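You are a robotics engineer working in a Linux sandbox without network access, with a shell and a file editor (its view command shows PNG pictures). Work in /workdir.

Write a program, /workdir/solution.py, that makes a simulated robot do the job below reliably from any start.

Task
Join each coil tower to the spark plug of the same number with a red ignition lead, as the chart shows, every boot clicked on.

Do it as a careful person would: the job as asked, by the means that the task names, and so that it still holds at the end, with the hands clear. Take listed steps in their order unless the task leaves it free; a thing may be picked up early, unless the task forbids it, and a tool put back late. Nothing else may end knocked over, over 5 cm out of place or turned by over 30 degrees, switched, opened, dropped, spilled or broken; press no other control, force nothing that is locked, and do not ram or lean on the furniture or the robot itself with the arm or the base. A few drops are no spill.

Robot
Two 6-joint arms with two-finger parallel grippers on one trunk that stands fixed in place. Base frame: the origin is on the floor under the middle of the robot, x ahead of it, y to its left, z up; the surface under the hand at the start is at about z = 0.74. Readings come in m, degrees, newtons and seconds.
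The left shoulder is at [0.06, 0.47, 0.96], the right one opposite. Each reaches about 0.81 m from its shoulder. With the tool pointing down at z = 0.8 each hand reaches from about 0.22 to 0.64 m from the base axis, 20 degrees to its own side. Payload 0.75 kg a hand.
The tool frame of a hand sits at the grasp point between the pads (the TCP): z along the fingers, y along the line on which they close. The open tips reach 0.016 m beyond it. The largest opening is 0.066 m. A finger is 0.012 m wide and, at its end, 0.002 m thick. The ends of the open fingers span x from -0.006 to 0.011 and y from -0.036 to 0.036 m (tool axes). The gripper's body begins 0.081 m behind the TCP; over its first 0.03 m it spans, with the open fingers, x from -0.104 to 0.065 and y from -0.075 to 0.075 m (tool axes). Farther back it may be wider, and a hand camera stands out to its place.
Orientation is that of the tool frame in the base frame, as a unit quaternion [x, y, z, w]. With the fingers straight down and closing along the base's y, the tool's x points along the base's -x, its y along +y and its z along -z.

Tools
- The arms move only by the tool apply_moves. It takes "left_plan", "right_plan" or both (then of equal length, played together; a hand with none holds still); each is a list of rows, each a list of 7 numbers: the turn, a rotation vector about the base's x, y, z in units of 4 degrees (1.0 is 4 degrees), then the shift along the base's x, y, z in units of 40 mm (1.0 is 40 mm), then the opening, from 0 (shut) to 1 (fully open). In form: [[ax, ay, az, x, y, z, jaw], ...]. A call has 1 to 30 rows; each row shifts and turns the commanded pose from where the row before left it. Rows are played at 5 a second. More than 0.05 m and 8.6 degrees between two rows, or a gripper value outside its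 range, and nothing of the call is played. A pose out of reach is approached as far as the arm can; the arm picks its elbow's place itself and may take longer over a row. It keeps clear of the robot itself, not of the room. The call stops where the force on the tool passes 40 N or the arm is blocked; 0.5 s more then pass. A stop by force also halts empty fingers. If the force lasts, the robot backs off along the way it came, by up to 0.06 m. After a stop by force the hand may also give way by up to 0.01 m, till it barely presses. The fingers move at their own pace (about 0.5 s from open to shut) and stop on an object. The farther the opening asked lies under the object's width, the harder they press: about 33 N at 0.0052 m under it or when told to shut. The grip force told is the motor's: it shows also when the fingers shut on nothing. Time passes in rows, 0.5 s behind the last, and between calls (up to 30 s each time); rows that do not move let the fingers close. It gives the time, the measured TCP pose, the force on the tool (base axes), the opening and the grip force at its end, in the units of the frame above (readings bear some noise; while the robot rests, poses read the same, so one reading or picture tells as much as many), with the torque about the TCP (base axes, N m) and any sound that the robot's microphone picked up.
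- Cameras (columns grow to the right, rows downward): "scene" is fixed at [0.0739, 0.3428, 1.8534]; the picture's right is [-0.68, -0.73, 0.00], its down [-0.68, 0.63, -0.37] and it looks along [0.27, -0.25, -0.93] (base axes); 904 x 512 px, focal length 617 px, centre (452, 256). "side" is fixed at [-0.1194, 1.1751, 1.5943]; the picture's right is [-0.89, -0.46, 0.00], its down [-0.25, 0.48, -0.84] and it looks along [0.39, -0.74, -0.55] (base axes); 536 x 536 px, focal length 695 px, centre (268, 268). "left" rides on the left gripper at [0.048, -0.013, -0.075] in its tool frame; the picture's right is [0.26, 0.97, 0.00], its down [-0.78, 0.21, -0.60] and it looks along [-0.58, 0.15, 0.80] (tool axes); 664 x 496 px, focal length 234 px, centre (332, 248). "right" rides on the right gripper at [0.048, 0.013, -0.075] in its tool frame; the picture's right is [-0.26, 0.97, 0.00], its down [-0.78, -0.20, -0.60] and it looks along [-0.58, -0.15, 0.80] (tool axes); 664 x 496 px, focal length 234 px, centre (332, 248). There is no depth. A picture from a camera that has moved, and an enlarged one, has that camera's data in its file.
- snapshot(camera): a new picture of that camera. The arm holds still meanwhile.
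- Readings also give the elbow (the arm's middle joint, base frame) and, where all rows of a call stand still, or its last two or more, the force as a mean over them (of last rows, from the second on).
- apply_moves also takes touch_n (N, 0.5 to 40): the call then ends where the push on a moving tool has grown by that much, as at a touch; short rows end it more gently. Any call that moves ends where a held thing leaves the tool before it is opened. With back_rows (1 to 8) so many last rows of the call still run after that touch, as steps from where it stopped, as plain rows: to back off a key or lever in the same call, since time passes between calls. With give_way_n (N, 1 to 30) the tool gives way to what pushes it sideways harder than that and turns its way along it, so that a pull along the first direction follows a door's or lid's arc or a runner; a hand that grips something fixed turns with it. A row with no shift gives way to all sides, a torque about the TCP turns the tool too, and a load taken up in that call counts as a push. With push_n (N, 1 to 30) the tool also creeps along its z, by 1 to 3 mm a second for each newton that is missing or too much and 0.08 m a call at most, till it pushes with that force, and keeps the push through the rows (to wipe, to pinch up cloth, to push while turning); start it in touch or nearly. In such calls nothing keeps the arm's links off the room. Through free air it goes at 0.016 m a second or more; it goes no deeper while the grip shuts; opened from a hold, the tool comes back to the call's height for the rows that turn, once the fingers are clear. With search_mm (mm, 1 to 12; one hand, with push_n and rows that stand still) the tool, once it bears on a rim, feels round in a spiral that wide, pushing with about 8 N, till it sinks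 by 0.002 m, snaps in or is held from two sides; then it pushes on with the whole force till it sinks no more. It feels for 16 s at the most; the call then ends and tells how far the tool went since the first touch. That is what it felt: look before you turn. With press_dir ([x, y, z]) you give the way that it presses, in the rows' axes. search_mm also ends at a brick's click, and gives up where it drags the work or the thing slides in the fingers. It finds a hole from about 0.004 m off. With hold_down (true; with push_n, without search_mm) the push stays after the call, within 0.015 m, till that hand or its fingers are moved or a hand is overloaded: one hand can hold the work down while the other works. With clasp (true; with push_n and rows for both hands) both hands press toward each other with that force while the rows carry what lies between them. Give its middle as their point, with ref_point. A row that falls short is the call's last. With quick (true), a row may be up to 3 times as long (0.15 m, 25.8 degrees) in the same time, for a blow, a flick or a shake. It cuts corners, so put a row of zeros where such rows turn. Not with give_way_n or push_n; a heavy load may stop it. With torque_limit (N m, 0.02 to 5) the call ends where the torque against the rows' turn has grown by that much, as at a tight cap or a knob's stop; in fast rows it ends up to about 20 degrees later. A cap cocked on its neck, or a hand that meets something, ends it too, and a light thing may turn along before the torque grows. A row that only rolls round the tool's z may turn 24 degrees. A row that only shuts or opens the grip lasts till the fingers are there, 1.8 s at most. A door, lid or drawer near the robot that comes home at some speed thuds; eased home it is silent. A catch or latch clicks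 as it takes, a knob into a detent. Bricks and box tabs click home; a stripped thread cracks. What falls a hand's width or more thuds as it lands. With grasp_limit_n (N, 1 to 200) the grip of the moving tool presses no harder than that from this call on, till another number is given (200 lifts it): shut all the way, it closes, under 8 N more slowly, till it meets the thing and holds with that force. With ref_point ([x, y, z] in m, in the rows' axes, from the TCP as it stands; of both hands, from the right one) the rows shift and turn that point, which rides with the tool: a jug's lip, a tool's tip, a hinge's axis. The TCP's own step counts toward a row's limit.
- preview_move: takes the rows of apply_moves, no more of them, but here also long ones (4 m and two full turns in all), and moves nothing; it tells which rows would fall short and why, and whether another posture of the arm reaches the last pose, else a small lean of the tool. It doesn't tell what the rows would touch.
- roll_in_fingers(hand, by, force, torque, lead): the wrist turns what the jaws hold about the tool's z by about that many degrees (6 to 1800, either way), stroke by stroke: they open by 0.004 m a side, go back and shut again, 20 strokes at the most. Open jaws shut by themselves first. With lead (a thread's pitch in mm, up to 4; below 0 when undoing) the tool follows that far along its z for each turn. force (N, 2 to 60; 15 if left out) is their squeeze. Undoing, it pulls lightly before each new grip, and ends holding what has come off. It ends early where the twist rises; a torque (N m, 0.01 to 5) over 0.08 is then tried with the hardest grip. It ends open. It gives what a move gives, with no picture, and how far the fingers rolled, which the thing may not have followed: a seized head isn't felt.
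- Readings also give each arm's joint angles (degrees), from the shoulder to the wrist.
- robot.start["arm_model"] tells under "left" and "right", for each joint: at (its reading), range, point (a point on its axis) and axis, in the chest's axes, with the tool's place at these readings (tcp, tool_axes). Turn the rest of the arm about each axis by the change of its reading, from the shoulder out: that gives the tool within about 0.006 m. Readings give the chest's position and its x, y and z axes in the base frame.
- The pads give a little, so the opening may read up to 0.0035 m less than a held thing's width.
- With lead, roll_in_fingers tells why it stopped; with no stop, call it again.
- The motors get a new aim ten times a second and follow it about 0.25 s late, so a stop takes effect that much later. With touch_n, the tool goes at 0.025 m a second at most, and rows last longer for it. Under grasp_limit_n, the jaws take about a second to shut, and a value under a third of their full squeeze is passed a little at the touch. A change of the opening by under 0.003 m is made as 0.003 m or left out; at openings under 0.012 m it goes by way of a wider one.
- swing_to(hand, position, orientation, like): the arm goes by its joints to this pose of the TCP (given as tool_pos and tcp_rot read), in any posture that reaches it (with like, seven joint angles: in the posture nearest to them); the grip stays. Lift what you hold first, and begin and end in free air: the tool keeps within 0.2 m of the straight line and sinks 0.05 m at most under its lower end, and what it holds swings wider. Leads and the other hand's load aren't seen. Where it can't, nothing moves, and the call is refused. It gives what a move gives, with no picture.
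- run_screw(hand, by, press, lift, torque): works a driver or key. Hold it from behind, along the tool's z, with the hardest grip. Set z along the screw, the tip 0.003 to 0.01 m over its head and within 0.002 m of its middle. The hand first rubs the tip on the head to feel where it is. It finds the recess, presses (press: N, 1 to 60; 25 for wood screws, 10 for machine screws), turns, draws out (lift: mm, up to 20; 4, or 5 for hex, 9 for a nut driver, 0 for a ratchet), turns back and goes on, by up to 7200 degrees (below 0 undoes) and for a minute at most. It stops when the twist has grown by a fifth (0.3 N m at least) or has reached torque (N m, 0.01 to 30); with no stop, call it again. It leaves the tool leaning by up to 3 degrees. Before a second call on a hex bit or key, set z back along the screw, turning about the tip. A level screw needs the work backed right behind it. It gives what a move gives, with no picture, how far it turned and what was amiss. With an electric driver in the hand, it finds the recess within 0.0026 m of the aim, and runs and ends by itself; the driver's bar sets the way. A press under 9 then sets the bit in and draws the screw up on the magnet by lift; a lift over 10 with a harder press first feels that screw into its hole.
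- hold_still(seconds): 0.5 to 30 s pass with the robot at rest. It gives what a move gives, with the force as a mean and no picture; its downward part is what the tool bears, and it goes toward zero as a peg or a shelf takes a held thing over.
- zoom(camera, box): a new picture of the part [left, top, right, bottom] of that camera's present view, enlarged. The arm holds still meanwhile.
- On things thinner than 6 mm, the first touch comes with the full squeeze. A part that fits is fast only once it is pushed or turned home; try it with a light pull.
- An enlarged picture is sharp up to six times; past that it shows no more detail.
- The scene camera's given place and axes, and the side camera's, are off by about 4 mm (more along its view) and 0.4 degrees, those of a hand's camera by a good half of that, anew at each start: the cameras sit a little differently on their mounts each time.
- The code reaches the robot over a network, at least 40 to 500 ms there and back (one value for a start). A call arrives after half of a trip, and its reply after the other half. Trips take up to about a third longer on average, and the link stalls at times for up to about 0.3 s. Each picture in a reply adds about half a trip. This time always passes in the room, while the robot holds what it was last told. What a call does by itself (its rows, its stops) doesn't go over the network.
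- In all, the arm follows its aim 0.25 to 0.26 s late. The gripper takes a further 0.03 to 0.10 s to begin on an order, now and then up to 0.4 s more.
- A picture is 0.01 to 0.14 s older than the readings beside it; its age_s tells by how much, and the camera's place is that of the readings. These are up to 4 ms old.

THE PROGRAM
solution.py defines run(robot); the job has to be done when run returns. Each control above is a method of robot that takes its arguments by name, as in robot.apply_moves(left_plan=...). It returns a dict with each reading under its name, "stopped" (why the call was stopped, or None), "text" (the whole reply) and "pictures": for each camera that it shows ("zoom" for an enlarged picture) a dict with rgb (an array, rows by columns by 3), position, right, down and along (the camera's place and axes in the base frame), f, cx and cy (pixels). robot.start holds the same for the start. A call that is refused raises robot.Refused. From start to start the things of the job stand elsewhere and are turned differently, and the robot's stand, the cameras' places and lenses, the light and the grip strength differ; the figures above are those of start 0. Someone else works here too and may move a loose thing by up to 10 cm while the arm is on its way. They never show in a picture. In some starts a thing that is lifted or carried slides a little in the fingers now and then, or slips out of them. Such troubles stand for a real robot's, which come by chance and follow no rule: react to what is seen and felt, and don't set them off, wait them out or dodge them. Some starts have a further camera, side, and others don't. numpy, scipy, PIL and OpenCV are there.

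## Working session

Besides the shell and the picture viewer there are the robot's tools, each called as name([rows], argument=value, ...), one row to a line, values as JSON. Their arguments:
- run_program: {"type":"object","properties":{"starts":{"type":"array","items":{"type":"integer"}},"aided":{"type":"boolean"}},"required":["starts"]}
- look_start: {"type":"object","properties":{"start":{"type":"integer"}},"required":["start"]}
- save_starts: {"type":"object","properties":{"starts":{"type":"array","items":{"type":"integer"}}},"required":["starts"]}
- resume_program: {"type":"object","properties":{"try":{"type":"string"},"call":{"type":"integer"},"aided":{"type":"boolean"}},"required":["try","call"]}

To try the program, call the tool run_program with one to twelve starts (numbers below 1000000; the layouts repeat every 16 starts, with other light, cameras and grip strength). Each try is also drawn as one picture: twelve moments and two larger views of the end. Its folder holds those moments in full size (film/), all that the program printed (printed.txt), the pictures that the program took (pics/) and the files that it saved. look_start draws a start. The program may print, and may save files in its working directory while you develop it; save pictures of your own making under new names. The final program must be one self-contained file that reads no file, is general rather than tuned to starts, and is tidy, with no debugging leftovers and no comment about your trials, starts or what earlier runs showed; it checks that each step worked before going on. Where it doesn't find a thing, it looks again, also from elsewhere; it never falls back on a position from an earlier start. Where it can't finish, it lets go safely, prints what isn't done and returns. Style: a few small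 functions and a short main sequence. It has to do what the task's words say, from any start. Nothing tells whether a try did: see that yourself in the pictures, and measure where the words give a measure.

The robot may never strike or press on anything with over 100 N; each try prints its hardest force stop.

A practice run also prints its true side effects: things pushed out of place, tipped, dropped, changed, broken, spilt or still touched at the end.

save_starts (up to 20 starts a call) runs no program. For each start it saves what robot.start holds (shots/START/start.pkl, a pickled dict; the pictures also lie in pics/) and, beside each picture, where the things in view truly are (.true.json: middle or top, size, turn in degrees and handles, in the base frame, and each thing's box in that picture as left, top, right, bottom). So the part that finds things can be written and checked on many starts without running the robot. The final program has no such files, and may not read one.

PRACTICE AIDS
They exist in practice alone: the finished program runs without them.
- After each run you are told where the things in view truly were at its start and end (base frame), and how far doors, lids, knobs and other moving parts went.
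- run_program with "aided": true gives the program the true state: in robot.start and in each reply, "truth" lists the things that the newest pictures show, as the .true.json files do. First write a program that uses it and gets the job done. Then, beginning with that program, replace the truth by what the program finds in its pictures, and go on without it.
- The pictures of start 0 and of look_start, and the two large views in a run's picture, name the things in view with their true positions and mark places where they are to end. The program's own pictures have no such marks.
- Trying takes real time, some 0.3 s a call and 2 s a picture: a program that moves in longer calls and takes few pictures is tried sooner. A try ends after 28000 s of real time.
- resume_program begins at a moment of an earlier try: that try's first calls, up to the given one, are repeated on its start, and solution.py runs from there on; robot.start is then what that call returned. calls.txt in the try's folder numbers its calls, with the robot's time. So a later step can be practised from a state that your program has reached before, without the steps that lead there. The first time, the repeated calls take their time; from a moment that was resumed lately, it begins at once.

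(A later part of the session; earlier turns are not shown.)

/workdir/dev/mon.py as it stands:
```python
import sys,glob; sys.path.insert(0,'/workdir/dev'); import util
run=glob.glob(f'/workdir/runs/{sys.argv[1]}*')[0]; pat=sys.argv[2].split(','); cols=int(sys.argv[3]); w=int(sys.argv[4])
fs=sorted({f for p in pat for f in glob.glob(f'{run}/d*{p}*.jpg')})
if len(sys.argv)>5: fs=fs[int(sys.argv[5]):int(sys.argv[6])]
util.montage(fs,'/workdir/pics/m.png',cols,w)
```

run_program(starts=[48,49,51,54,58,60,62,63])

```text
start 48: the program ran to its end; ended at 662 s after 505 calls; force stops 1, the hardest at 40 N; side effects: none; picture: runs/027_start48/film.png
truly, at the start (base frame, m): red ignition lead middle [0.447, 0.582, 0.746]; grey coil boot middle [0.584, 0.53, 0.751], turned 82.0 degrees; black plug boot middle [0.591, 0.567, 0.75], turned 73.0 degrees; red ignition lead middle [0.476, 0.415, 0.744]; grey coil boot middle [0.62, 0.372, 0.75], turned -119.0 degrees; black plug boot middle [0.585, 0.318, 0.749], turned -119.0 degrees; red ignition lead middle [0.316, -0.101, 0.746]; grey coil boot middle [0.472, -0.12, 0.75], turned -109.0 degrees; black plug boot middle [0.422, -0.202, 0.75], turned -118.0 degrees; red ignition lead middle [0.422, -0.192, 0.744]; grey coil boot middle [0.572, -0.174, 0.75], turned -96.0 degrees; black plug boot middle [0.558, -0.237, 0.749], turned -94.0 degrees
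truly, at the end (base frame, m): red ignition lead middle [0.383, 0.118, 0.775]; grey coil boot middle [0.506, 0.194, 0.789], turned 92.0 degrees; black plug boot middle [0.51, 0.035, 0.79], turned 89.0 degrees; red ignition lead middle [0.373, 0.041, 0.77]; grey coil boot middle [0.507, 0.155, 0.79], turned -90.0 degrees; black plug boot middle [0.51, -0.055, 0.79], turned -91.0 degrees; red ignition lead middle [0.426, 0.07, 0.779]; grey coil boot middle [0.507, 0.235, 0.79], turned -92.0 degrees; black plug boot middle [0.51, -0.1, 0.79], turned -91.0 degrees; red ignition lead middle [0.367, 0.053, 0.768]; grey coil boot middle [0.507, 0.115, 0.79], turned -90.0 degrees; black plug boot middle [0.51, -0.01, 0.79], turned -91.0 degrees
views 17 snaps 8 | the boot does not lie right in the fingers | the boot is not where it was seen | the boot is not where it was seen | the boot is not where it was seen | the boot is not where it was seen | the boot is not where it was seen | the boot is not where it was seen | STOP 456 stopped in row 2 (left hand): the force on the tool | All four leads are clicked on.
snap at 18 28 18 30 38 18 14 26 | held by tail 0

start 49: the program ran to its end; ended at 1168 s after 659 calls; force stops 2, the hardest at 55 N; side effects: none; picture: runs/027_start49/film.png
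truly, at the start (base frame, m): red ignition lead middle [0.353, 0.367, 0.744]; grey coil boot middle [0.505, 0.359, 0.75], turned -105.0 degrees; black plug boot middle [0.481, 0.299, 0.749], turned -105.0 degrees; red ignition lead middle [0.302, 0.156, 0.744]; grey coil boot middle [0.444, 0.103, 0.75], turned -122.0 degrees; black plug boot middle [0.403, 0.053, 0.749], turned -122.0 degrees; red ignition lead middle [0.309, -0.188, 0.744]; grey coil boot middle [0.447, -0.249, 0.75], turned -126.0 degrees; black plug boot middle [0.403, -0.297, 0.749], turned -126.0 degrees; red ignition lead middle [0.409, -0.5, 0.744]; grey coil boot middle [0.531, -0.411, 0.75], turned -66.0 degrees; black plug boot middle [0.551, -0.472, 0.749], turned -66.0 degrees
truly, at the end (base frame, m): red ignition lead middle [0.37, -0.025, 0.768]; grey coil boot middle [0.507, 0.045, 0.79], turned -89.0 degrees; black plug boot middle [0.51, -0.114, 0.79], turned -92.0 degrees; red ignition lead middle [0.409, -0.07, 0.772]; grey coil boot middle [0.506, 0.084, 0.789], turned -88.0 degrees; black plug boot middle [0.51, -0.249, 0.79], turned -92.0 degrees; red ignition lead middle [0.402, -0.071, 0.771]; grey coil boot middle [0.507, -0.036, 0.79], turned 94.0 degrees; black plug boot middle [0.51, -0.16, 0.79], turned 89.0 degrees; red ignition lead middle [0.371, -0.104, 0.774]; grey coil boot middle [0.507, 0.005, 0.79], turned -89.0 degrees; black plug boot middle [0.51, -0.205, 0.79], turned -90.0 degrees
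views 20 snaps 8 | STOP 377 stopped in row 4 (right hand): the force on the too | stopped in row 4 (right hand): the force on the tool passed  | STOP 421 stopped in row 8 (left hand): the force on the tool | stopped in row 8 (left hand): the force on the tool passed i | the grasp failed | the grasp failed | STOP 503 stopped in row 4 (right hand): the held thing left  | the grasp failed | All four leads are clicked on.
snap at 24 22 22 24 24 18 22 22 | held by tail 0

start 51: the program ran to its end; ended at 481 s after 380 calls; force stops 0; side effects: none; picture: runs/027_start51/film.png
truly, at the start (base frame, m): red ignition lead middle [0.408, 0.376, 0.744]; grey coil boot middle [0.559, 0.377, 0.75], turned -101.0 degrees; black plug boot middle [0.539, 0.316, 0.749], turned -101.0 degrees; red ignition lead middle [0.308, 0.171, 0.744]; grey coil boot middle [0.454, 0.212, 0.75], turned -86.0 degrees; black plug boot middle [0.45, 0.148, 0.749], turned -86.0 degrees; red ignition lead middle [0.303, -0.255, 0.744]; grey coil boot middle [0.404, -0.142, 0.75], turned -53.0 degrees; black plug boot middle [0.436, -0.198, 0.749], turned -53.0 degrees; red ignition lead middle [0.516, -0.362, 0.744]; grey coil boot middle [0.662, -0.402, 0.75], turned -117.0 degrees; black plug boot middle [0.626, -0.455, 0.749], turned -117.0 degrees
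truly, at the end (base frame, m): red ignition lead middle [0.369, 0.009, 0.768]; grey coil boot middle [0.507, 0.095, 0.79], turned -89.0 degrees; black plug boot middle [0.51, -0.065, 0.79], turned -91.0 degrees; red ignition lead middle [0.393, -0.034, 0.765]; grey coil boot middle [0.507, 0.135, 0.79], turned -89.0 degrees; black plug boot middle [0.51, -0.2, 0.79], turned -91.0 degrees; red ignition lead middle [0.372, -0.051, 0.766]; grey coil boot middle [0.507, 0.054, 0.79], turned -88.0 degrees; black plug boot middle [0.51, -0.155, 0.79], turned -91.0 degrees; red ignition lead middle [0.367, -0.049, 0.77]; grey coil boot middle [0.507, 0.015, 0.79], turned -89.0 degrees; black plug boot middle [0.51, -0.11, 0.79], turned -90.0 degrees
views 9 snaps 8 | All four leads are clicked on.
snap at 24 22 26 16 26 16 18 24 | held by tail 0

start 54: the program ran to its end; ended at 1035 s after 744 calls; force stops 7, the hardest at 49 N; side effects: none; picture: runs/027_start54/film.png
truly, at the start (base frame, m): red ignition lead middle [0.325, 0.327, 0.746]; grey coil boot middle [0.464, 0.382, 0.75], turned -80.0 degrees; black plug boot middle [0.469, 0.325, 0.75], turned -78.0 degrees; red ignition lead middle [0.321, 0.257, 0.746]; grey coil boot middle [0.458, 0.196, 0.75], turned -125.0 degrees; black plug boot middle [0.421, 0.155, 0.749], turned -123.0 degrees; red ignition lead middle [0.335, -0.278, 0.744]; grey coil boot middle [0.485, -0.263, 0.75], turned -96.0 degrees; black plug boot middle [0.471, -0.326, 0.749], turned -96.0 degrees; red ignition lead middle [0.349, -0.5, 0.744]; grey coil boot middle [0.482, -0.426, 0.75], turned -72.0 degrees; black plug boot middle [0.493, -0.489, 0.749], turned -72.0 degrees
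truly, at the end (base frame, m): red ignition lead middle [0.348, 0.003, 0.777]; grey coil boot middle [0.457, 0.095, 0.79], turned 90.0 degrees; black plug boot middle [0.46, -0.065, 0.79], turned 89.0 degrees; red ignition lead middle [0.35, -0.011, 0.767]; grey coil boot middle [0.455, 0.134, 0.789], turned -85.0 degrees; black plug boot middle [0.46, -0.2, 0.789], turned -91.0 degrees; red ignition lead middle [0.415, -0.285, 0.761]; grey coil boot middle [0.551, -0.444, 0.751], turned 47.0 degrees; black plug boot middle [0.486, -0.104, 0.765], turned 150.0 degrees; red ignition lead middle [0.297, -0.297, 0.747]; grey coil boot middle [0.387, -0.418, 0.751], turned -148.0 degrees; black plug boot middle [0.424, -0.234, 0.751], turned -60.0 degrees
views 24 snaps 4 | stopped in row 3 (right hand): the force on the tool passed  | STOP 523 stopped in row 3 (right hand): the force on the too | stopped in row 3 (right hand): the force on the tool passed  | STOP 547 stopped in row 3 (right hand): the force on the too | stopped in row 3 (right hand): the force on the tool passed  | STOP 677 stopped in row 19 (right hand): the force on the to | stopped in row 19 (right hand): the force on the tool passed | the boot is not to be had | the boot is not to be had | the grasp failed | the grasp failed | Not done: no boot is clicked onto tower 3, tower 2, plug 2, 
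snap at 42 20 20 30 | held by tail 0

start 58: the program ran to its end; ended at 590 s after 396 calls; force stops 1, the hardest at 40 N; side effects: none; picture: runs/027_start58/film.png
truly, at the start (base frame, m): red ignition lead middle [0.429, 0.337, 0.744]; grey coil boot middle [0.567, 0.4, 0.75], turned -77.0 degrees; black plug boot middle [0.573, 0.336, 0.749], turned -77.0 degrees; red ignition lead middle [0.298, 0.11, 0.744]; grey coil boot middle [0.419, 0.201, 0.75], turned -65.0 degrees; black plug boot middle [0.439, 0.139, 0.749], turned -65.0 degrees; red ignition lead middle [0.338, -0.143, 0.746]; grey coil boot middle [0.487, -0.168, 0.75], turned -112.0 degrees; black plug boot middle [0.452, -0.238, 0.75], turned -118.0 degrees; red ignition lead middle [0.45, -0.243, 0.744]; grey coil boot middle [0.596, -0.286, 0.75], turned -118.0 degrees; black plug boot middle [0.559, -0.339, 0.749], turned -118.0 degrees
truly, at the end (base frame, m): red ignition lead middle [0.429, 0.337, 0.744]; grey coil boot middle [0.567, 0.4, 0.75], turned -77.0 degrees; black plug boot middle [0.573, 0.336, 0.749], turned -77.0 degrees; red ignition lead middle [0.286, -0.191, 0.724]; grey coil boot middle [0.221, -0.145, 0.534], turned -8.0 degrees; black plug boot middle [0.51, -0.201, 0.79], turned -88.0 degrees; red ignition lead middle [0.306, -0.072, 0.748]; grey coil boot middle [0.444, -0.103, 0.751], turned -119.0 degrees; black plug boot middle [0.43, -0.16, 0.75], turned -118.0 degrees; red ignition lead middle [0.387, -0.187, 0.748]; grey coil boot middle [0.503, -0.268, 0.751], turned -139.0 degrees; black plug boot middle [0.487, -0.294, 0.75], turned -126.0 degrees
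views 14 snaps 1 | the boot does not lie right in the fingers | the grasp failed | the grasp failed | STOP 355 stopped in row 12 (right hand): the force on the to | stopped in row 12 (right hand): the force on the tool passed | Not done: no boot is clicked onto tower 4, tower 1, tower 3,
snap at 28 | held by tail 0

start 60: the program ran to its end; ended at 606 s after 426 calls; force stops 0; side effects: none; picture: runs/027_start60/film.png
truly, at the start (base frame, m): red ignition lead middle [0.45, 0.439, 0.744]; grey coil boot middle [0.594, 0.474, 0.75], turned -89.0 degrees; black plug boot middle [0.594, 0.409, 0.749], turned -89.0 degrees; red ignition lead middle [0.384, 0.307, 0.744]; grey coil boot middle [0.537, 0.331, 0.75], turned -92.0 degrees; black plug boot middle [0.518, 0.269, 0.749], turned -90.0 degrees; red ignition lead middle [0.315, -0.211, 0.744]; grey coil boot middle [0.466, -0.229, 0.75], turned -109.0 degrees; black plug boot middle [0.437, -0.287, 0.749], turned -109.0 degrees; red ignition lead middle [0.415, -0.358, 0.744]; grey coil boot middle [0.561, -0.316, 0.75], turned -85.0 degrees; black plug boot middle [0.558, -0.381, 0.749], turned -85.0 degrees
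truly, at the end (base frame, m): red ignition lead middle [0.368, 0.06, 0.771]; grey coil boot middle [0.507, 0.145, 0.79], turned -91.0 degrees; black plug boot middle [0.51, -0.015, 0.79], turned -90.0 degrees; red ignition lead middle [0.392, 0.016, 0.765]; grey coil boot middle [0.507, 0.185, 0.79], turned -89.0 degrees; black plug boot middle [0.51, -0.15, 0.79], turned -91.0 degrees; red ignition lead middle [0.373, -0.003, 0.765]; grey coil boot middle [0.507, 0.105, 0.79], turned -89.0 degrees; black plug boot middle [0.51, -0.105, 0.79], turned -90.0 degrees; red ignition lead middle [0.367, 0.0, 0.768]; grey coil boot middle [0.507, 0.064, 0.79], turned -88.0 degrees; black plug boot middle [0.51, -0.06, 0.79], turned -90.0 degrees
views 11 snaps 8 | the boot does not lie right in the fingers | All four leads are clicked on.
snap at 22 16 24 20 14 28 24 22 | held by tail 0

start 62: the program ran to its end; ended at 883 s after 658 calls; force stops 4, the hardest at 40 N; side effects: none; picture: runs/027_start62/film.png
truly, at the start (base frame, m): red ignition lead middle [0.498, 0.435, 0.744]; grey coil boot middle [0.649, 0.451, 0.75], turned -96.0 degrees; black plug boot middle [0.635, 0.388, 0.749], turned -96.0 degrees; red ignition lead middle [0.341, 0.188, 0.744]; grey coil boot middle [0.487, 0.227, 0.75], turned -87.0 degrees; black plug boot middle [0.482, 0.162, 0.749], turned -87.0 degrees; red ignition lead middle [0.326, -0.258, 0.751]; grey coil boot middle [0.461, -0.19, 0.75], turned -72.0 degrees; black plug boot middle [0.467, -0.245, 0.751], turned -75.0 degrees; red ignition lead middle [0.324, -0.28, 0.772]; grey coil boot middle [0.468, -0.304, 0.751], turned -134.0 degrees; black plug boot middle [0.431, -0.375,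 0.754], turned -41.0 degrees
truly, at the end (base frame, m): red ignition lead middle [0.368, 0.06, 0.772]; grey coil boot middle [0.507, 0.145, 0.79], turned -90.0 degrees; black plug boot middle [0.51, -0.015, 0.79], turned -90.0 degrees; red ignition lead middle [0.417, 0.011, 0.771]; grey coil boot middle [0.507, 0.184, 0.79], turned -87.0 degrees; black plug boot middle [0.51, -0.15, 0.79], turned -90.0 degrees; red ignition lead middle [0.376, 0.014, 0.765]; grey coil boot middle [0.507, 0.105, 0.79], turned -89.0 degrees; black plug boot middle [0.51, -0.105, 0.79], turned -91.0 degrees; red ignition lead middle [0.367, -0.001, 0.767]; grey coil boot middle [0.507, 0.065, 0.79], turned -89.0 degrees; black plug boot middle [0.51, -0.06, 0.79], turned -90.0 degrees
views 12 snaps 8 | PRESS_ON plug 3 | STOP 313 stopped in row 1 (right hand): the held thing left  | stopped in row 1 (right hand): the held thing left the tool; | PRESS_ON plug 3 | STOP 335 stopped in row 3 (right hand): the force on the too | PRESS_ON plug 3 | STOP 425 stopped in row 2 (right hand): the arm was blocked; | PRESS_ON plug 3 | STOP 456 stopped in row 2 (right hand): the force on the too | PRESS_ON plug 3 | STOP 616 stopped in row 2 (left hand): the force on the tool | All four leads are clicked on.
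snap at 26 18 22 22 28 24 38 14 | held by tail 6

start 63: the program ran to its end; ended at 674 s after 446 calls; force stops 0; side effects: none; picture: runs/027_start63/film.png
truly, at the start (base frame, m): red ignition lead middle [0.353, 0.311, 0.75]; grey coil boot middle [0.454, 0.409, 0.751], turned 144.0 degrees; black plug boot middle [0.473, 0.383, 0.749], turned 116.0 degrees; red ignition lead middle [0.349, 0.254, 0.746]; grey coil boot middle [0.462, 0.16, 0.75], turned -142.0 degrees; black plug boot middle [0.409, 0.117, 0.749], turned -144.0 degrees; red ignition lead middle [0.34, -0.178, 0.744]; grey coil boot middle [0.486, -0.136, 0.75], turned -86.0 degrees; black plug boot middle [0.483, -0.201, 0.749], turned -86.0 degrees; red ignition lead middle [0.345, -0.467, 0.744]; grey coil boot middle [0.453, -0.361, 0.75], turned -57.0 degrees; black plug boot middle [0.481, -0.419, 0.749], turned -57.0 degrees
truly, at the end (base frame, m): red ignition lead middle [0.299, 0.0, 0.749]; grey coil boot middle [0.326, 0.148, 0.753], turned 175.0 degrees; black plug boot middle [0.344, 0.123, 0.75], turned 150.0 degrees; red ignition lead middle [0.343, -0.104, 0.757]; grey coil boot middle [0.395, 0.093, 0.751], turned -27.0 degrees; black plug boot middle [0.51, -0.2, 0.79], turned -91.0 degrees; red ignition lead middle [0.327, -0.22, 0.748]; grey coil boot middle [0.381, -0.365, 0.751], turned 31.0 degrees; black plug boot middle [0.434, -0.314, 0.75], turned 33.0 degrees; red ignition lead middle [0.347, -0.469, 0.744]; grey coil boot middle [0.458, -0.369, 0.751], turned -59.0 degrees; black plug boot middle [0.481, -0.419, 0.749], turned -57.0 degrees
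views 14 snaps 1 | the grasp failed | Not done: no boot is clicked onto tower 4, tower 1, tower 3,
snap at 26 | held by tail 0
```

```bash
cd /workdir; cat > dev/tr.sh <<'E'
#!/bin/sh
grep -v "^  push\|^sight\|^$" /workdir/runs/$1*/trace.txt | sed 's/ t None//; s/ views . chk.*//; s/  */ /g' | cut -c1-${2:-130}
E
chmod +x dev/tr.sh; dev/tr.sh 027_start58; python3 dev/mon.py 027_start58 view 3 560 0 9
```

```text
VIEW 12 call 38 t1.00 t1.00 t0.99 p0.99 p0.99 p0.98 t0.98 p0.97
grasp left plug cost 1.3 seats False back 0 [0.465 0.145] [22.5 22. 0. ] stretch 0.477
lying 13 0.88 0.86 [ 0.5 0. -0.1] [ 2.1 0.9 -0.3]
down 44 [1.3 2.6 0.9] [ 0.2 -0.1 -0. ] z 0.7578 w 0.0364 [-6.7 5.4 6.7]
lifted 46 z 0.828 w 0.0115 [ 0. 0.2 -3.7]
VIEW 14 call 60 t1.00 t1.00 t0.99 p0.99 p0.99 t0.98 p0.98 p0.97
grasp right plug cost 0.0 seats True back 0 [ 0.439 -0.093] [-45. 22. 0.] stretch 0.546
lying 15 0.92 0.88 [-3.5 -0.1 -0.9] [-1.3 1.2 0.2]
down 66 [ 3.4 -1.4 0.2] [-0.5 0.5 -0.4] z 0.7571 w 0.0364 [-4.8 -5.2 6.4]
lifted 68 z 0.8244 w 0.0115 [ 0.9 -0.2 -4.2]
held 16 0.63 0.64 [-4. -0.1 -1.4] [ 0.3 -1.1 0. ]
aim 17 plug 4 0.64 [ 0.3 -0.4 0.5] [ 0. -0.2 -0.1]
VIEW 18 call 104 t1.00 t1.00 p0.98 p0.98 t0.98 p0.89 t0.77
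partner 19 [ 3.1 70.1 22.3 5.3] totals [ 0. 69.9 4. 4. 41.7] len 0.498
grasp left tower cost 0.0 seats True back 0 [0.402 0.033] [37.5 22. 0. ] stretch 0.563
lying 20 0.82 0.85 [1.7 0.4 2. ] [ 2.4 -1.3 0. ]
down 110 [-0.3 2.6 -2.8] [-0. -0.3 0.4] z 0.7579 w 0.035 [-4. 6.8 6. ]
lifted 112 z 0.8244 w 0.0193 [-0.4 0.2 -4.6]
held 21 0.61 0.29 [-0.2 -0.5 7. ] [-0.7 9.8 0.1]
the boot does not lie right in the fingers
VIEW 22 call 129 t1.00 t1.00 p0.99 p0.98 t0.98 p0.89 t0.77
partner 23 [66.5 3.1 22.7 4.7] totals [72.6 0. 10.8 2. 48.1] len 0.498
grasp right tower cost 1.3 seats False back 0 [0.46 0.053] [52.5 22. 0. ] stretch 0.564
lying 24 0.84 0.86 [ 2.2 -1.7 5.6] [-2.7 0.3 0.3]
down 135 [-0.2 -2.3 -1.9] [-0.2 0.1 -0.3] z 0.7619 w 0.0358 [-5.9 -7.1 6.7]
lifted 137 z 0.8187 w 0.0188 [ 0.5 1.4 -3.5]
VIEW 25 call 151 t1.00 t1.00 p0.98 t0.98 p0.98 p0.89 t0.77
partner 26 [ 2.9 65. 22. 5.5] totals [ 0. 70.3 9.3 3.9 47.3] len 0.498
grasp right tower cost 1.03 seats False back 0 [0.411 0.078] [60. 22. 0.] stretch 0.556
lying 27 0.84 0.86 [ 3.5 -1.3 4.8] [ 0.5 0. -0.1]
down 157 [-0.4 -0.1 -0.7] [ 0.2 -0.3 -0. ] z 0.7622 w 0.0358 [-6.2 -9.9 7.2]
lifted 159 z 0.8206 w 0.0188 [ 0.8 1.4 -2.2]
VIEW 28 call 173 t1.00 t1.00 p0.99 p0.98 t0.98 p0.89 t0.77
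partner 29 [ 3.1 72.7 21.3 5.3] totals [ 0. 73.6 4.2 3.3 42.9] len 0.498
grasp right tower cost 1.02 seats False back 0 [0.444 0.013] [45. 30. 0.] stretch 0.497
lying 30 0.83 0.83 [ 2.5 -2.7 4.5] [-0.9 -1.9 -0. ]
down 179 [-0.6 2.5 -1.6] [ 0.4 -0.3 0.3] z 0.7616 w 0.0358 [-7.1 -7.9 8.5]
lifted 181 z 0.8207 w 0.0188 [-0.3 0.9 -3.8]
VIEW 31 call 195 t1.00 t1.00 p0.99 p0.98 t0.98 p0.89 t0.77
partner 32 [59.7 3.3 21.1 3.9] totals [68.9 0. 12.3 0.1 51.2] len 0.504
grasp left tower cost 0.85 seats False back 0 [0.448 0.102] [ 60. 30. -10.] stretch 0.549
lying 33 0.79 0.81 [ 2.1 -2. 2.8] [-2.3 -0.4 -0. ]
down 201 [2.7 1.7 1.4] [-0.5 0.2 0.5] z 0.763 w 0.0361 [-5.4 5. 5.2]
lifted 203 z 0.8274 w 0.0193 [-0.4 -0.3 -3.7]
VIEW 34 call 217 t1.00 t1.00 p0.99 p0.98 t0.98 p0.91 t0.77
partner 35 [ 3.2 69.4 22.6 4.7] totals [ 0. 72.4 7.7 2.6 45.1] len 0.498
grasp left tower cost 0.61 seats False back 0 [0.455 0.032] [ 45. 22. -22.] stretch 0.532
lying 36 0.83 0.81 [-2.5 -0.2 2.9] [-0.8 -0.5 0.1]
down 223 [2.9 0.2 5. ] [-0.3 -0.2 0.4] z 0.7657 w 0.0358 [-2.7 1.5 4.4]
lifted 225 z 0.823 w 0.0202 [-0.8 0.1 -4.3]
VIEW 37 call 239 t1.00 t1.00 p0.99 p0.99 t0.98 p0.91 t0.77
partner 38 [ 3.1 63.8 21.8 4.5] totals [ 0. 70.7 10.7 1.9 48.9] len 0.504
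grasp left tower cost -0.16 seats False back 0 [0.432 0.082] [ 60. 10. -22.] stretch 0.484
lying 39 0.83 0.81 [-1.3 1. 1.7] [-1.8 -1. -0. ]
down 245 [ 1.1 -0.1 3.2] [ 0.1 -0.1 0. ] z 0.7625 w 0.0361 [-3.7 1.3 7. ]
lifted 247 z 0.8258 w 0.0202 [-0.3 0.4 -4.2]
VIEW 40 call 261 t1.00 t0.99 p0.99 p0.98 t0.98 p0.91 t0.77
partner 41 [70.1 3.1 22.5 3.7] totals [77.1 0. 11.5 0.5 49. ] len 0.498
grasp right tower cost 0.31 seats False back 0.072 [0.511 0.011] [ 27. 10. -10.] stretch 0.534
down 266 [ 3.1 -1.8 3.2] [-0.3 -0.1 -0.3] z 0.7613 w 0.0356 [-4.8 -6.7 5.6]
lifted 268 z 0.8259 w 0.0062 [-0.4 0.6 -2.8]
VIEW 42 call 293 t1.00 p0.99 p0.98 t0.98 p0.90 t0.77 t1.00 p0.99 p0.98 t0.98 p0.95 t0.70 p1.00 t0.89 p0.82 p0.68 t0.49 t0.45
partner 43 [95.8 20. 5.5] totals [93.7 0. 3.5 0. ] len 0.444
grasp right tower cost 2.08 seats False back 0.198 [ 0.614 -0.304] [-5. 30. 22.] stretch 0.302
down 298 [12.7 23.8 43.8] [ 0. -0.2 -1. ] z 0.8068 w 0.0361 [-2.3 -1.3 3. ]
lifted 300 z 0.8354 w 0.0 [-0.6 0.8 -2.5]
the grasp failed
VIEW 44 call 319 t1.00 p0.99 p0.98 t0.98 p0.91 t0.77 t1.00 p0.99 p0.98 t0.98 p0.96 t0.70 p1.00 t0.89 p0.82 p0.67 t0.49 t0.45
partner 45 [95.9 20. 5.3] totals [93.9 0. 3.3 0. ] len 0.438
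grasp right tower cost 3.0 seats False back 0.198 [ 0.614 -0.304] [ -6. 22. -22.] stretch 0.427
down 324 [ 5.9 -2. 8.7] [-0. 0.2 0.1] z 0.7672 w 0.0356 [-2.7 1.2 3.5]
lifted 326 z 0.8332 w 0.0 [-1.4 0.6 -3.2]
the grasp failed
VIEW 46 call 345 t1.00 p0.98 t0.97 p0.95 p0.91 t0.75 t1.00 p0.98 t0.97 p0.95 p0.91 t0.71 p1.00 t0.90 p0.82 p0.69 t0.49 t0.45 t0.37
partner 47 [21.6 99.6 97.8 5.4] totals [23.7 83.2 82.2 0. 43.6] len 0.528
grasp right tower cost 1.45 seats False back 0.072 [ 0.5 -0.254] [168. 10. 22.] stretch 0.529
down 351 [0.4 3.8 5.5] [-0. -0.1 0.2] z 0.7633 w 0.0356 [-3.2 -3.3 4.7]
lifted 353 z 0.8239 w 0.0062 [ 3.8 0. -8.8]
STOP 355 stopped in row 12 (right hand): the force on the tool passed its limit at 40 N (the readings are from after the stop); th
stopped in row 12 (right hand): the force on the tool passed its limit at 40 N (the readings are from after the stop); the command
VIEW 48 call 379 t1.00 p0.98 t0.78 p0.70 t0.70 p0.61 t1.00 p0.98 t0.78 t0.78 p0.70 p0.61 p0.83 p0.69 t0.64 p0.61 t0.49 t0.45
partner 49 [99.2 11.9 6. ] totals [97.2 9.7 4.2 0. ] len 0.534
grasp right tower cost -0.73 seats False back 0.144 [ 0.525 -0.184] [-13. 22. 10.] stretch 0.349
down 384 [ 1.5 -0.1 3.9] [-0. -0.1 0.2] z 0.7615 w 0.0361 [-2.1 -1.8 5.8]
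lifted 386 z 0.8351 w 0.0059 [ 0.4 -0.9 -3.9]
Not done: no boot is clicked onto tower 4, tower 1, tower 3, tower 2, plug 1, plug 2, plug 3
```

View /workdir/pics/m.png

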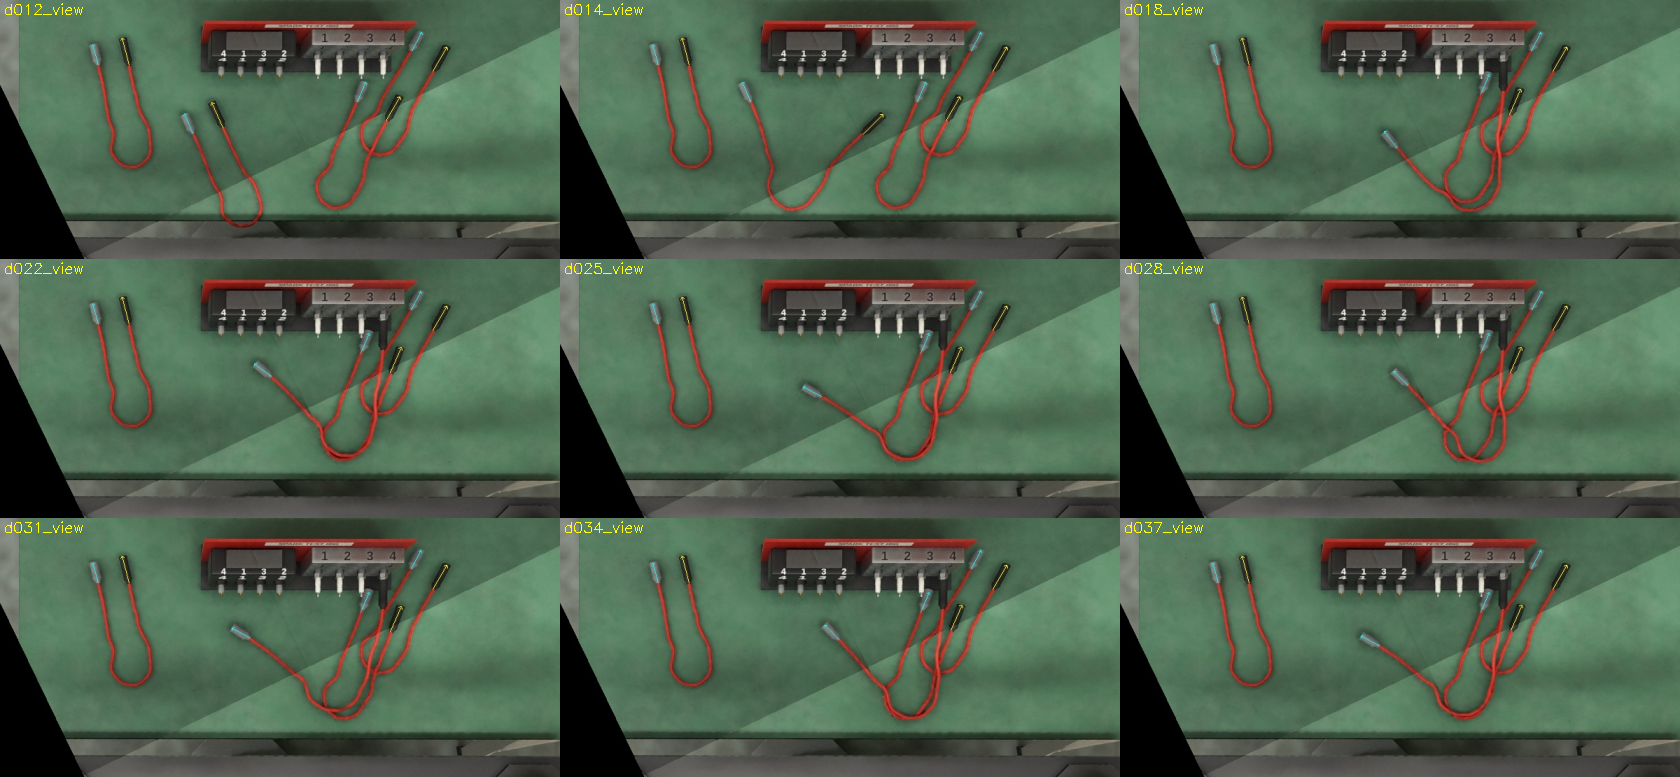

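```bash
cd /workdir && dev/tr.sh 027_start63 | grep -v "^lying\|^down\|^lifted" | head -40; python3 dev/mon.py 027_start63 view 3 560 0 9
```

```text
VIEW 12 call 38 t1.00 t1.00 t1.00 p1.00 t0.99 p0.98 p0.96 p0.92
grasp left plug cost 1.3 seats False back 0 [0.432 0.102] [-52.5 22. 0. ] stretch 0.415
VIEW 14 call 60 t1.00 t1.00 p1.00 t1.00 p0.99 p0.96 p0.92 t0.84
grasp right plug cost 0.12 seats True back 0 [ 0.447 -0.065] [-45. 22. 10.] stretch 0.541
held 16 0.74 0.75 [-1.4 -0.2 -3.3] [-0.4 -1.5 -0. ]
aim 17 plug 4 0.64 [ 0.7 0.1 -0.2] [ 0.1 -0.3 -0. ]
VIEW 18 call 113 t1.00 t1.00 t1.00 t0.98 p0.98 p0.92 t1.00 t1.00 t1.00 t0.99 p0.98 p0.92 t0.99 p0.94 p0.84 t0.83 t0.66 t0.65 p0.58
partner 19 [ 9.7 5.6 32.8 8.9 33.3 68.8] totals [ 5. 0. 27.1 4.3 27.7 63.2 54.4] len 0.534
grasp left tower cost 2.94 seats False back 0.036 [0.515 0.121] [41. 22. 0.] stretch 0.566
VIEW 20 call 144 t1.00 t1.00 t1.00 t1.00 p0.92 p0.90 t1.00 t1.00 t1.00 t1.00 p0.92 p0.90 t0.95 p0.90 p0.84 t0.79 t0.66 t0.65 p0.58
partner 21 [14.3 4.6 32.6 7.6 33.5 66.8] totals [10.5 0. 28.6 3.4 28.9 62.2 55.4] len 0.528
grasp left tower cost 1.39 seats False back 0 [0.371 0.145] [67.5 22. 0. ] stretch 0.496
VIEW 23 call 176 t1.00 t1.00 t1.00 t1.00 p0.92 p0.92 t1.00 t1.00 t1.00 t1.00 p0.92 p0.92 t0.99 p0.95 t0.93 p0.84 t0.66 t0.65 p0.58
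partner 24 [10.8 4.3 31.5 8.2 31.6 67.3] totals [ 6.5 0. 27.4 4. 27.2 62.9 55.7] len 0.528
grasp left tower cost 1.1 seats False back 0 [0.428 0.142] [60. 22. 0.] stretch 0.521
VIEW 26 call 208 t1.00 t1.00 t1.00 t1.00 p0.96 p0.92 t1.00 t1.00 t1.00 t1.00 p0.96 p0.92 t0.97 p0.94 t0.88 p0.85 t0.65 t0.65 p0.58
partner 27 [20.6 4.5 42.4 5. 42.7 64.1] totals [28.3 0. 55.7 0.1 55.7 59.2 55.1] len 0.522
grasp right tower cost 1.44 seats False back 0 [0.437 0.047] [45. 30. 0.] stretch 0.521
VIEW 29 call 240 t1.00 t1.00 t1.00 t1.00 p0.98 p0.92 t1.00 t1.00 t1.00 t1.00 p0.98 p0.92 t0.98 p0.94 t0.93 p0.85 t0.65 t0.65 p0.58
partner 30 [10. 4.9 42.6 7.6 43. 66.8 6.8] totals [ 5.4 0. 37.8 2.8 38.1 61.9 2. 55.1] len 0.528
grasp left tower cost 0.82 seats False back 0 [0.436 0.097] [ 52.5 10. -10. ] stretch 0.504
VIEW 32 call 272 t1.00 t1.00 t1.00 t1.00 p0.97 p0.92 t1.00 t1.00 t1.00 t1.00 p0.97 p0.92 t0.97 p0.93 p0.81 t0.77 t0.65 t0.65 p0.58
partner 33 [ 8.6 4.7 42.6 7.4 42.9 6.9 66.8] totals [ 4.3 0. 38.1 3. 38.3 2.3 62.1 55.3] len 0.528
grasp left tower cost 1.34 seats False back 0 [0.479 0.066] [ 37.5 22. -22. ] stretch 0.504
VIEW 35 call 304 t1.00 t1.00 t1.00 t1.00 p0.98 p0.92 t1.00 t1.00 t1.00 t1.00 p0.98 p0.92 t0.97 p0.96 t0.92 p0.81 t0.66 t0.64 p0.57
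partner 36 [ 5.4 5. 31.7 8.7 7.6 31.8 68.1] totals [ 2.2 0. 26.9 3.7 2.9 26.8 63.1 55. ] len 0.528
grasp left tower cost -0.29 seats False back 0 [0.464 0.133] [ 60. 10. -10.] stretch 0.503
VIEW 38 call 336 t1.00 t1.00 t1.00 t1.00 p0.98 p0.92 t1.00 t1.00 t1.00 t1.00 p0.98 p0.92 t0.97 p0.94 p0.81 t0.72 t0.65 t0.64 p0.57
partner 39 [13.8 4.6 42.4 4.4 42.7 4.2 63.9] totals [18.7 0.2 56. 0. 56.3 0. 59.6 55.6] len 0.498
grasp right tower cost 0.94 seats False back 0.072 [ 0.509 -0.128] [-2. 22. 22.] stretch 0.378
the grasp failed
VIEW 40 call 362 t1.00 t1.00 t1.00 t1.00 p0.97 p0.92 t1.00 t1.00 t1.00 t1.00 p0.97 p0.92 t0.98 p0.94 p0.83 t0.72 t0.65 t0.65 p0.58
partner 41 [13.9 4.8 42.7 4.5 43.2 63.9] totals [19.2 0. 38.1 0. 38.5 59.2 55.3] len 0.504
grasp right tower cost 0.42 seats False back 0.09 [ 0.511 -0.126] [-0. 10. 0.] stretch 0.448
VIEW 42 call 384 t1.00 t1.00 t1.00 p0.96 p0.95 p0.91 t0.89
partner 43 [27.7 58.1 3.7 56.3] totals [28.5 47.1 0. 39.5 43.2] len 0.504
grasp right tower cost -1.04 seats False back 0 [0.385 0.008] [52.5 -0. 10. ] stretch 0.56
VIEW 45 call 406 t1.00 t1.00 t0.99 p0.98 p0.91 p0.90 t0.84
partner 46 [ 3.7 17.2 13.4 6.1] totals [ 0. 21.3 19.8 3.1 56.3] len 0.51
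grasp right tower cost -0.21 seats False back 0 [0.452 0.045] [ 37.5 30. -22. ] stretch 0.558
```

View /workdir/pics/m.png

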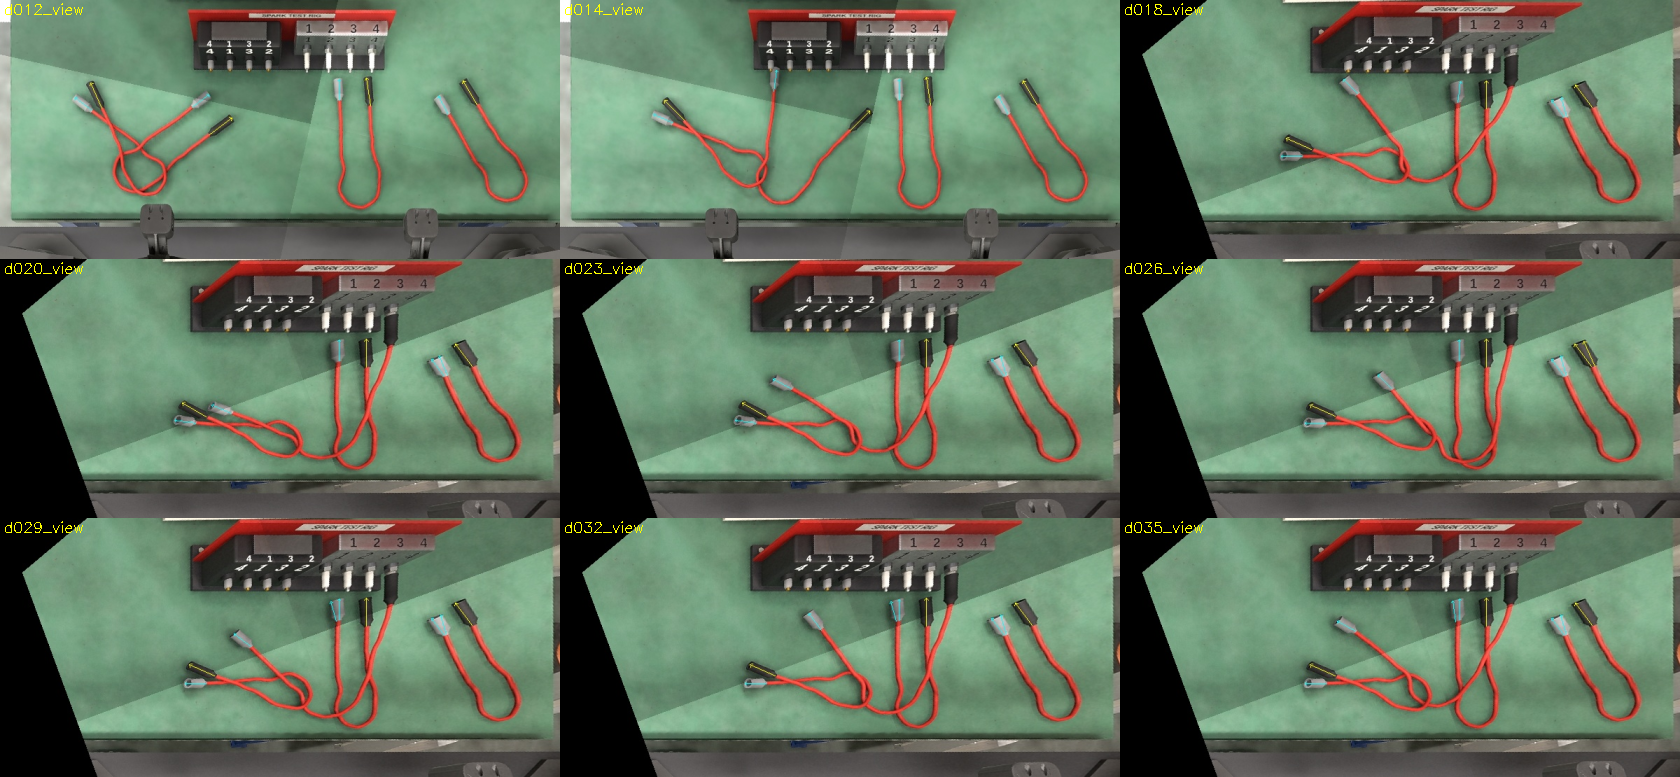

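```bash
cd /workdir && dev/tr.sh 027_start54 | grep -v "^lying\|^down\|^lifted\|^stopped" | sed 's/\(VIEW [0-9]* call [0-9]*\).*/\1/' | head -70; python3 dev/mon.py 027_start54 view 3 560 0 18
```

```text
VIEW 14 call 42
grasp left plug cost 1.3 seats False back 0 [0.445 0.148] [-30. 22. 0.] stretch 0.395
VIEW 16 call 64
grasp right plug cost 0.12 seats True back 0 [ 0.435 -0.048] [-45. 22. 10.] stretch 0.549
held 18 0.7 0.82 [-0. -0.1 -4.3] [ 0.3 -1.3 0. ]
aim 19 plug 4 0.66 [ 0.2 -0.1 1.8] [-0. -0.1 -0.1]
VIEW 20 call 115
partner 21 [59.9 8.1 3.1 87.3] totals [ 74.8 23.1 0. 102.1 56.9] len 0.498
grasp left tower cost 3.36 seats False back 0.144 [0.45 0.133] [42.5 22. -0. ] stretch 0.556
STOP 124 stopped in row 13 (left hand): the force on the tool passed its limit at 48 N (the readings are from after the stop); the
VIEW 22 call 137
partner 23 [31.2 3.5 57.4 14.5 24.1 25.5] totals [45.9 0. 71.7 19.7 20.6 22. 56.5] len 0.492
grasp right tower cost 1.3 seats False back 0 [ 0.392 -0.143] [-52.5 22. 0. ] stretch 0.487
VIEW 25 call 159
partner 26 [46.2 3.5 73.4 14.4 28.5 29.4] totals [60.6 0. 87.7 24.1 24.9 25.8 56.5] len 0.498
grasp left tower cost -0.21 seats True back 0 [ 0.434 -0.003] [-0. 22. 0.] stretch 0.549
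held 28 0.52 0.73 [-0.8 -0.3 3. ] [-1.6 -0.1 -0. ]
aim 29 tower 4 0.6 [-0.5 0. -0.6] [-0. -0.2 -0.2]
VIEW 30 call 198
grasp left plug cost 4.01 seats False back 0.072 [0.451 0.144] [33.5 22. 0. ] stretch 0.455
STOP 207 stopped in row 14 (left hand): the force on the tool passed its limit at 40 N (the readings are from after the stop); the
VIEW 31 call 226
grasp left tower cost 2.73 seats False back 0.036 [0.474 0.096] [-10. 22. 0.] stretch 0.432
the grasp failed
VIEW 32 call 242
grasp left tower cost 2.64 seats False back 0.036 [0.476 0.099] [ -7.5 22. -10. ] stretch 0.415
VIEW 33 call 263
grasp left tower cost 0.78 seats True back 0 [0.464 0.209] [-67.5 22. 10. ] stretch 0.385
held 35 0.85 0.86 [-2.2 0. -4.2] [-0.3 1.1 0. ]
aim 36 tower 1 0.87 [ 0.3 -0. 0. ] [ 0. 0. -0.1]
VIEW 37 call 303
partner 38 [25.5 4.7 55.6] totals [39. 0. 69.1 55.3] len 0.51
grasp left plug cost 0.03 seats True back 0 [0.332 0.242] [60. 22. 0.] stretch 0.39
held 40 0.7 0.85 [ 1.6 0.2 -2. ] [ 0. 0.4 -0. ]
aim 41 plug 1 0.67 [ 0.9 -0.9 1. ] [-0. 0.3 -0.4]
VIEW 42 call 347
grasp right tower cost 2.83 seats False back 0.072 [ 0.511 -0.255] [-12. 22. 0.] stretch 0.356
VIEW 43 call 368
grasp right tower cost 2.23 seats True back 0 [ 0.483 -0.375] [60. 22. 0.] stretch 0.376
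the grasp failed
VIEW 45 call 387
grasp right plug cost 2.0 seats True back 0 [ 0.475 -0.357] [45. 22. 0.] stretch 0.34
held 47 0.63 0.69 [ 3.2 1. -10.3] [ 0.5 -4. 0. ]
aim 48 plug 3 0.69 [ 1.9 -0.5 1.6] [-0.1 0.2 0.1]
STOP 405 stopped in row 1 (right hand): the held thing left the tool; the commanded pose is now the measured one
VIEW 49 call 414
grasp right tower cost 3.62 seats False back 0.144 [ 0.221 -0.118] [176.5 22. 0. ] stretch 0.332
VIEW 50 call 443
grasp right tower cost 3.55 seats False back 0.144 [ 0.472 -0.077] [36. 22. 0.] stretch 0.344
the grasp failed
VIEW 51 call 469
grasp right tower cost -0.18 seats True back 0 [ 0.511 -0.422] [15. 30. 0.] stretch 0.336
STOP 475 stopped in row 3 (right hand): the force on the tool passed its limit at 48 N (the readings are from after the stop); the
VIEW 53 call 493
grasp right tower cost -0.56 seats True back 0 [ 0.511 -0.422] [15. 30. 10.] stretch 0.344
STOP 499 stopped in row 3 (right hand): the force on the tool passed its limit at 40 N (the readings are from after the stop); the
VIEW 55 call 517
grasp right tower cost -0.83 seats True back 0 [ 0.511 -0.42 ] [15. 30. 0.] stretch 0.336
STOP 523 stopped in row 3 (right hand): the force on the tool passed its limit at 49 N (the readings are from after the stop); the
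VIEW 57 call 541
grasp right tower cost -1.2 seats True back 0 [ 0.511 -0.42 ] [15. 30. 10.] stretch 0.344
STOP 547 stopped in row 3 (right hand): the force on the tool passed its limit at 43 N (the readings are from after the stop); the
VIEW 59 call 565
grasp right plug cost -1.45 seats True back 0 [ 0.528 -0.474] [ 15. 30. -10.] stretch 0.331
held 61 0.6 0.73 [ 5.3 -0.2 2.1] [ 0.1 9.7 -0. ]
aim 62 plug 2 0.03 [-0. 0.6 1.6] [ 0. 0. -0.]
STOP 677 stopped in row 19 (right hand): the force on the tool passed its limit at 40 N (the readings are from after the stop); th
VIEW 63 call 690
the boot is not to be had
VIEW 64 call 696
```

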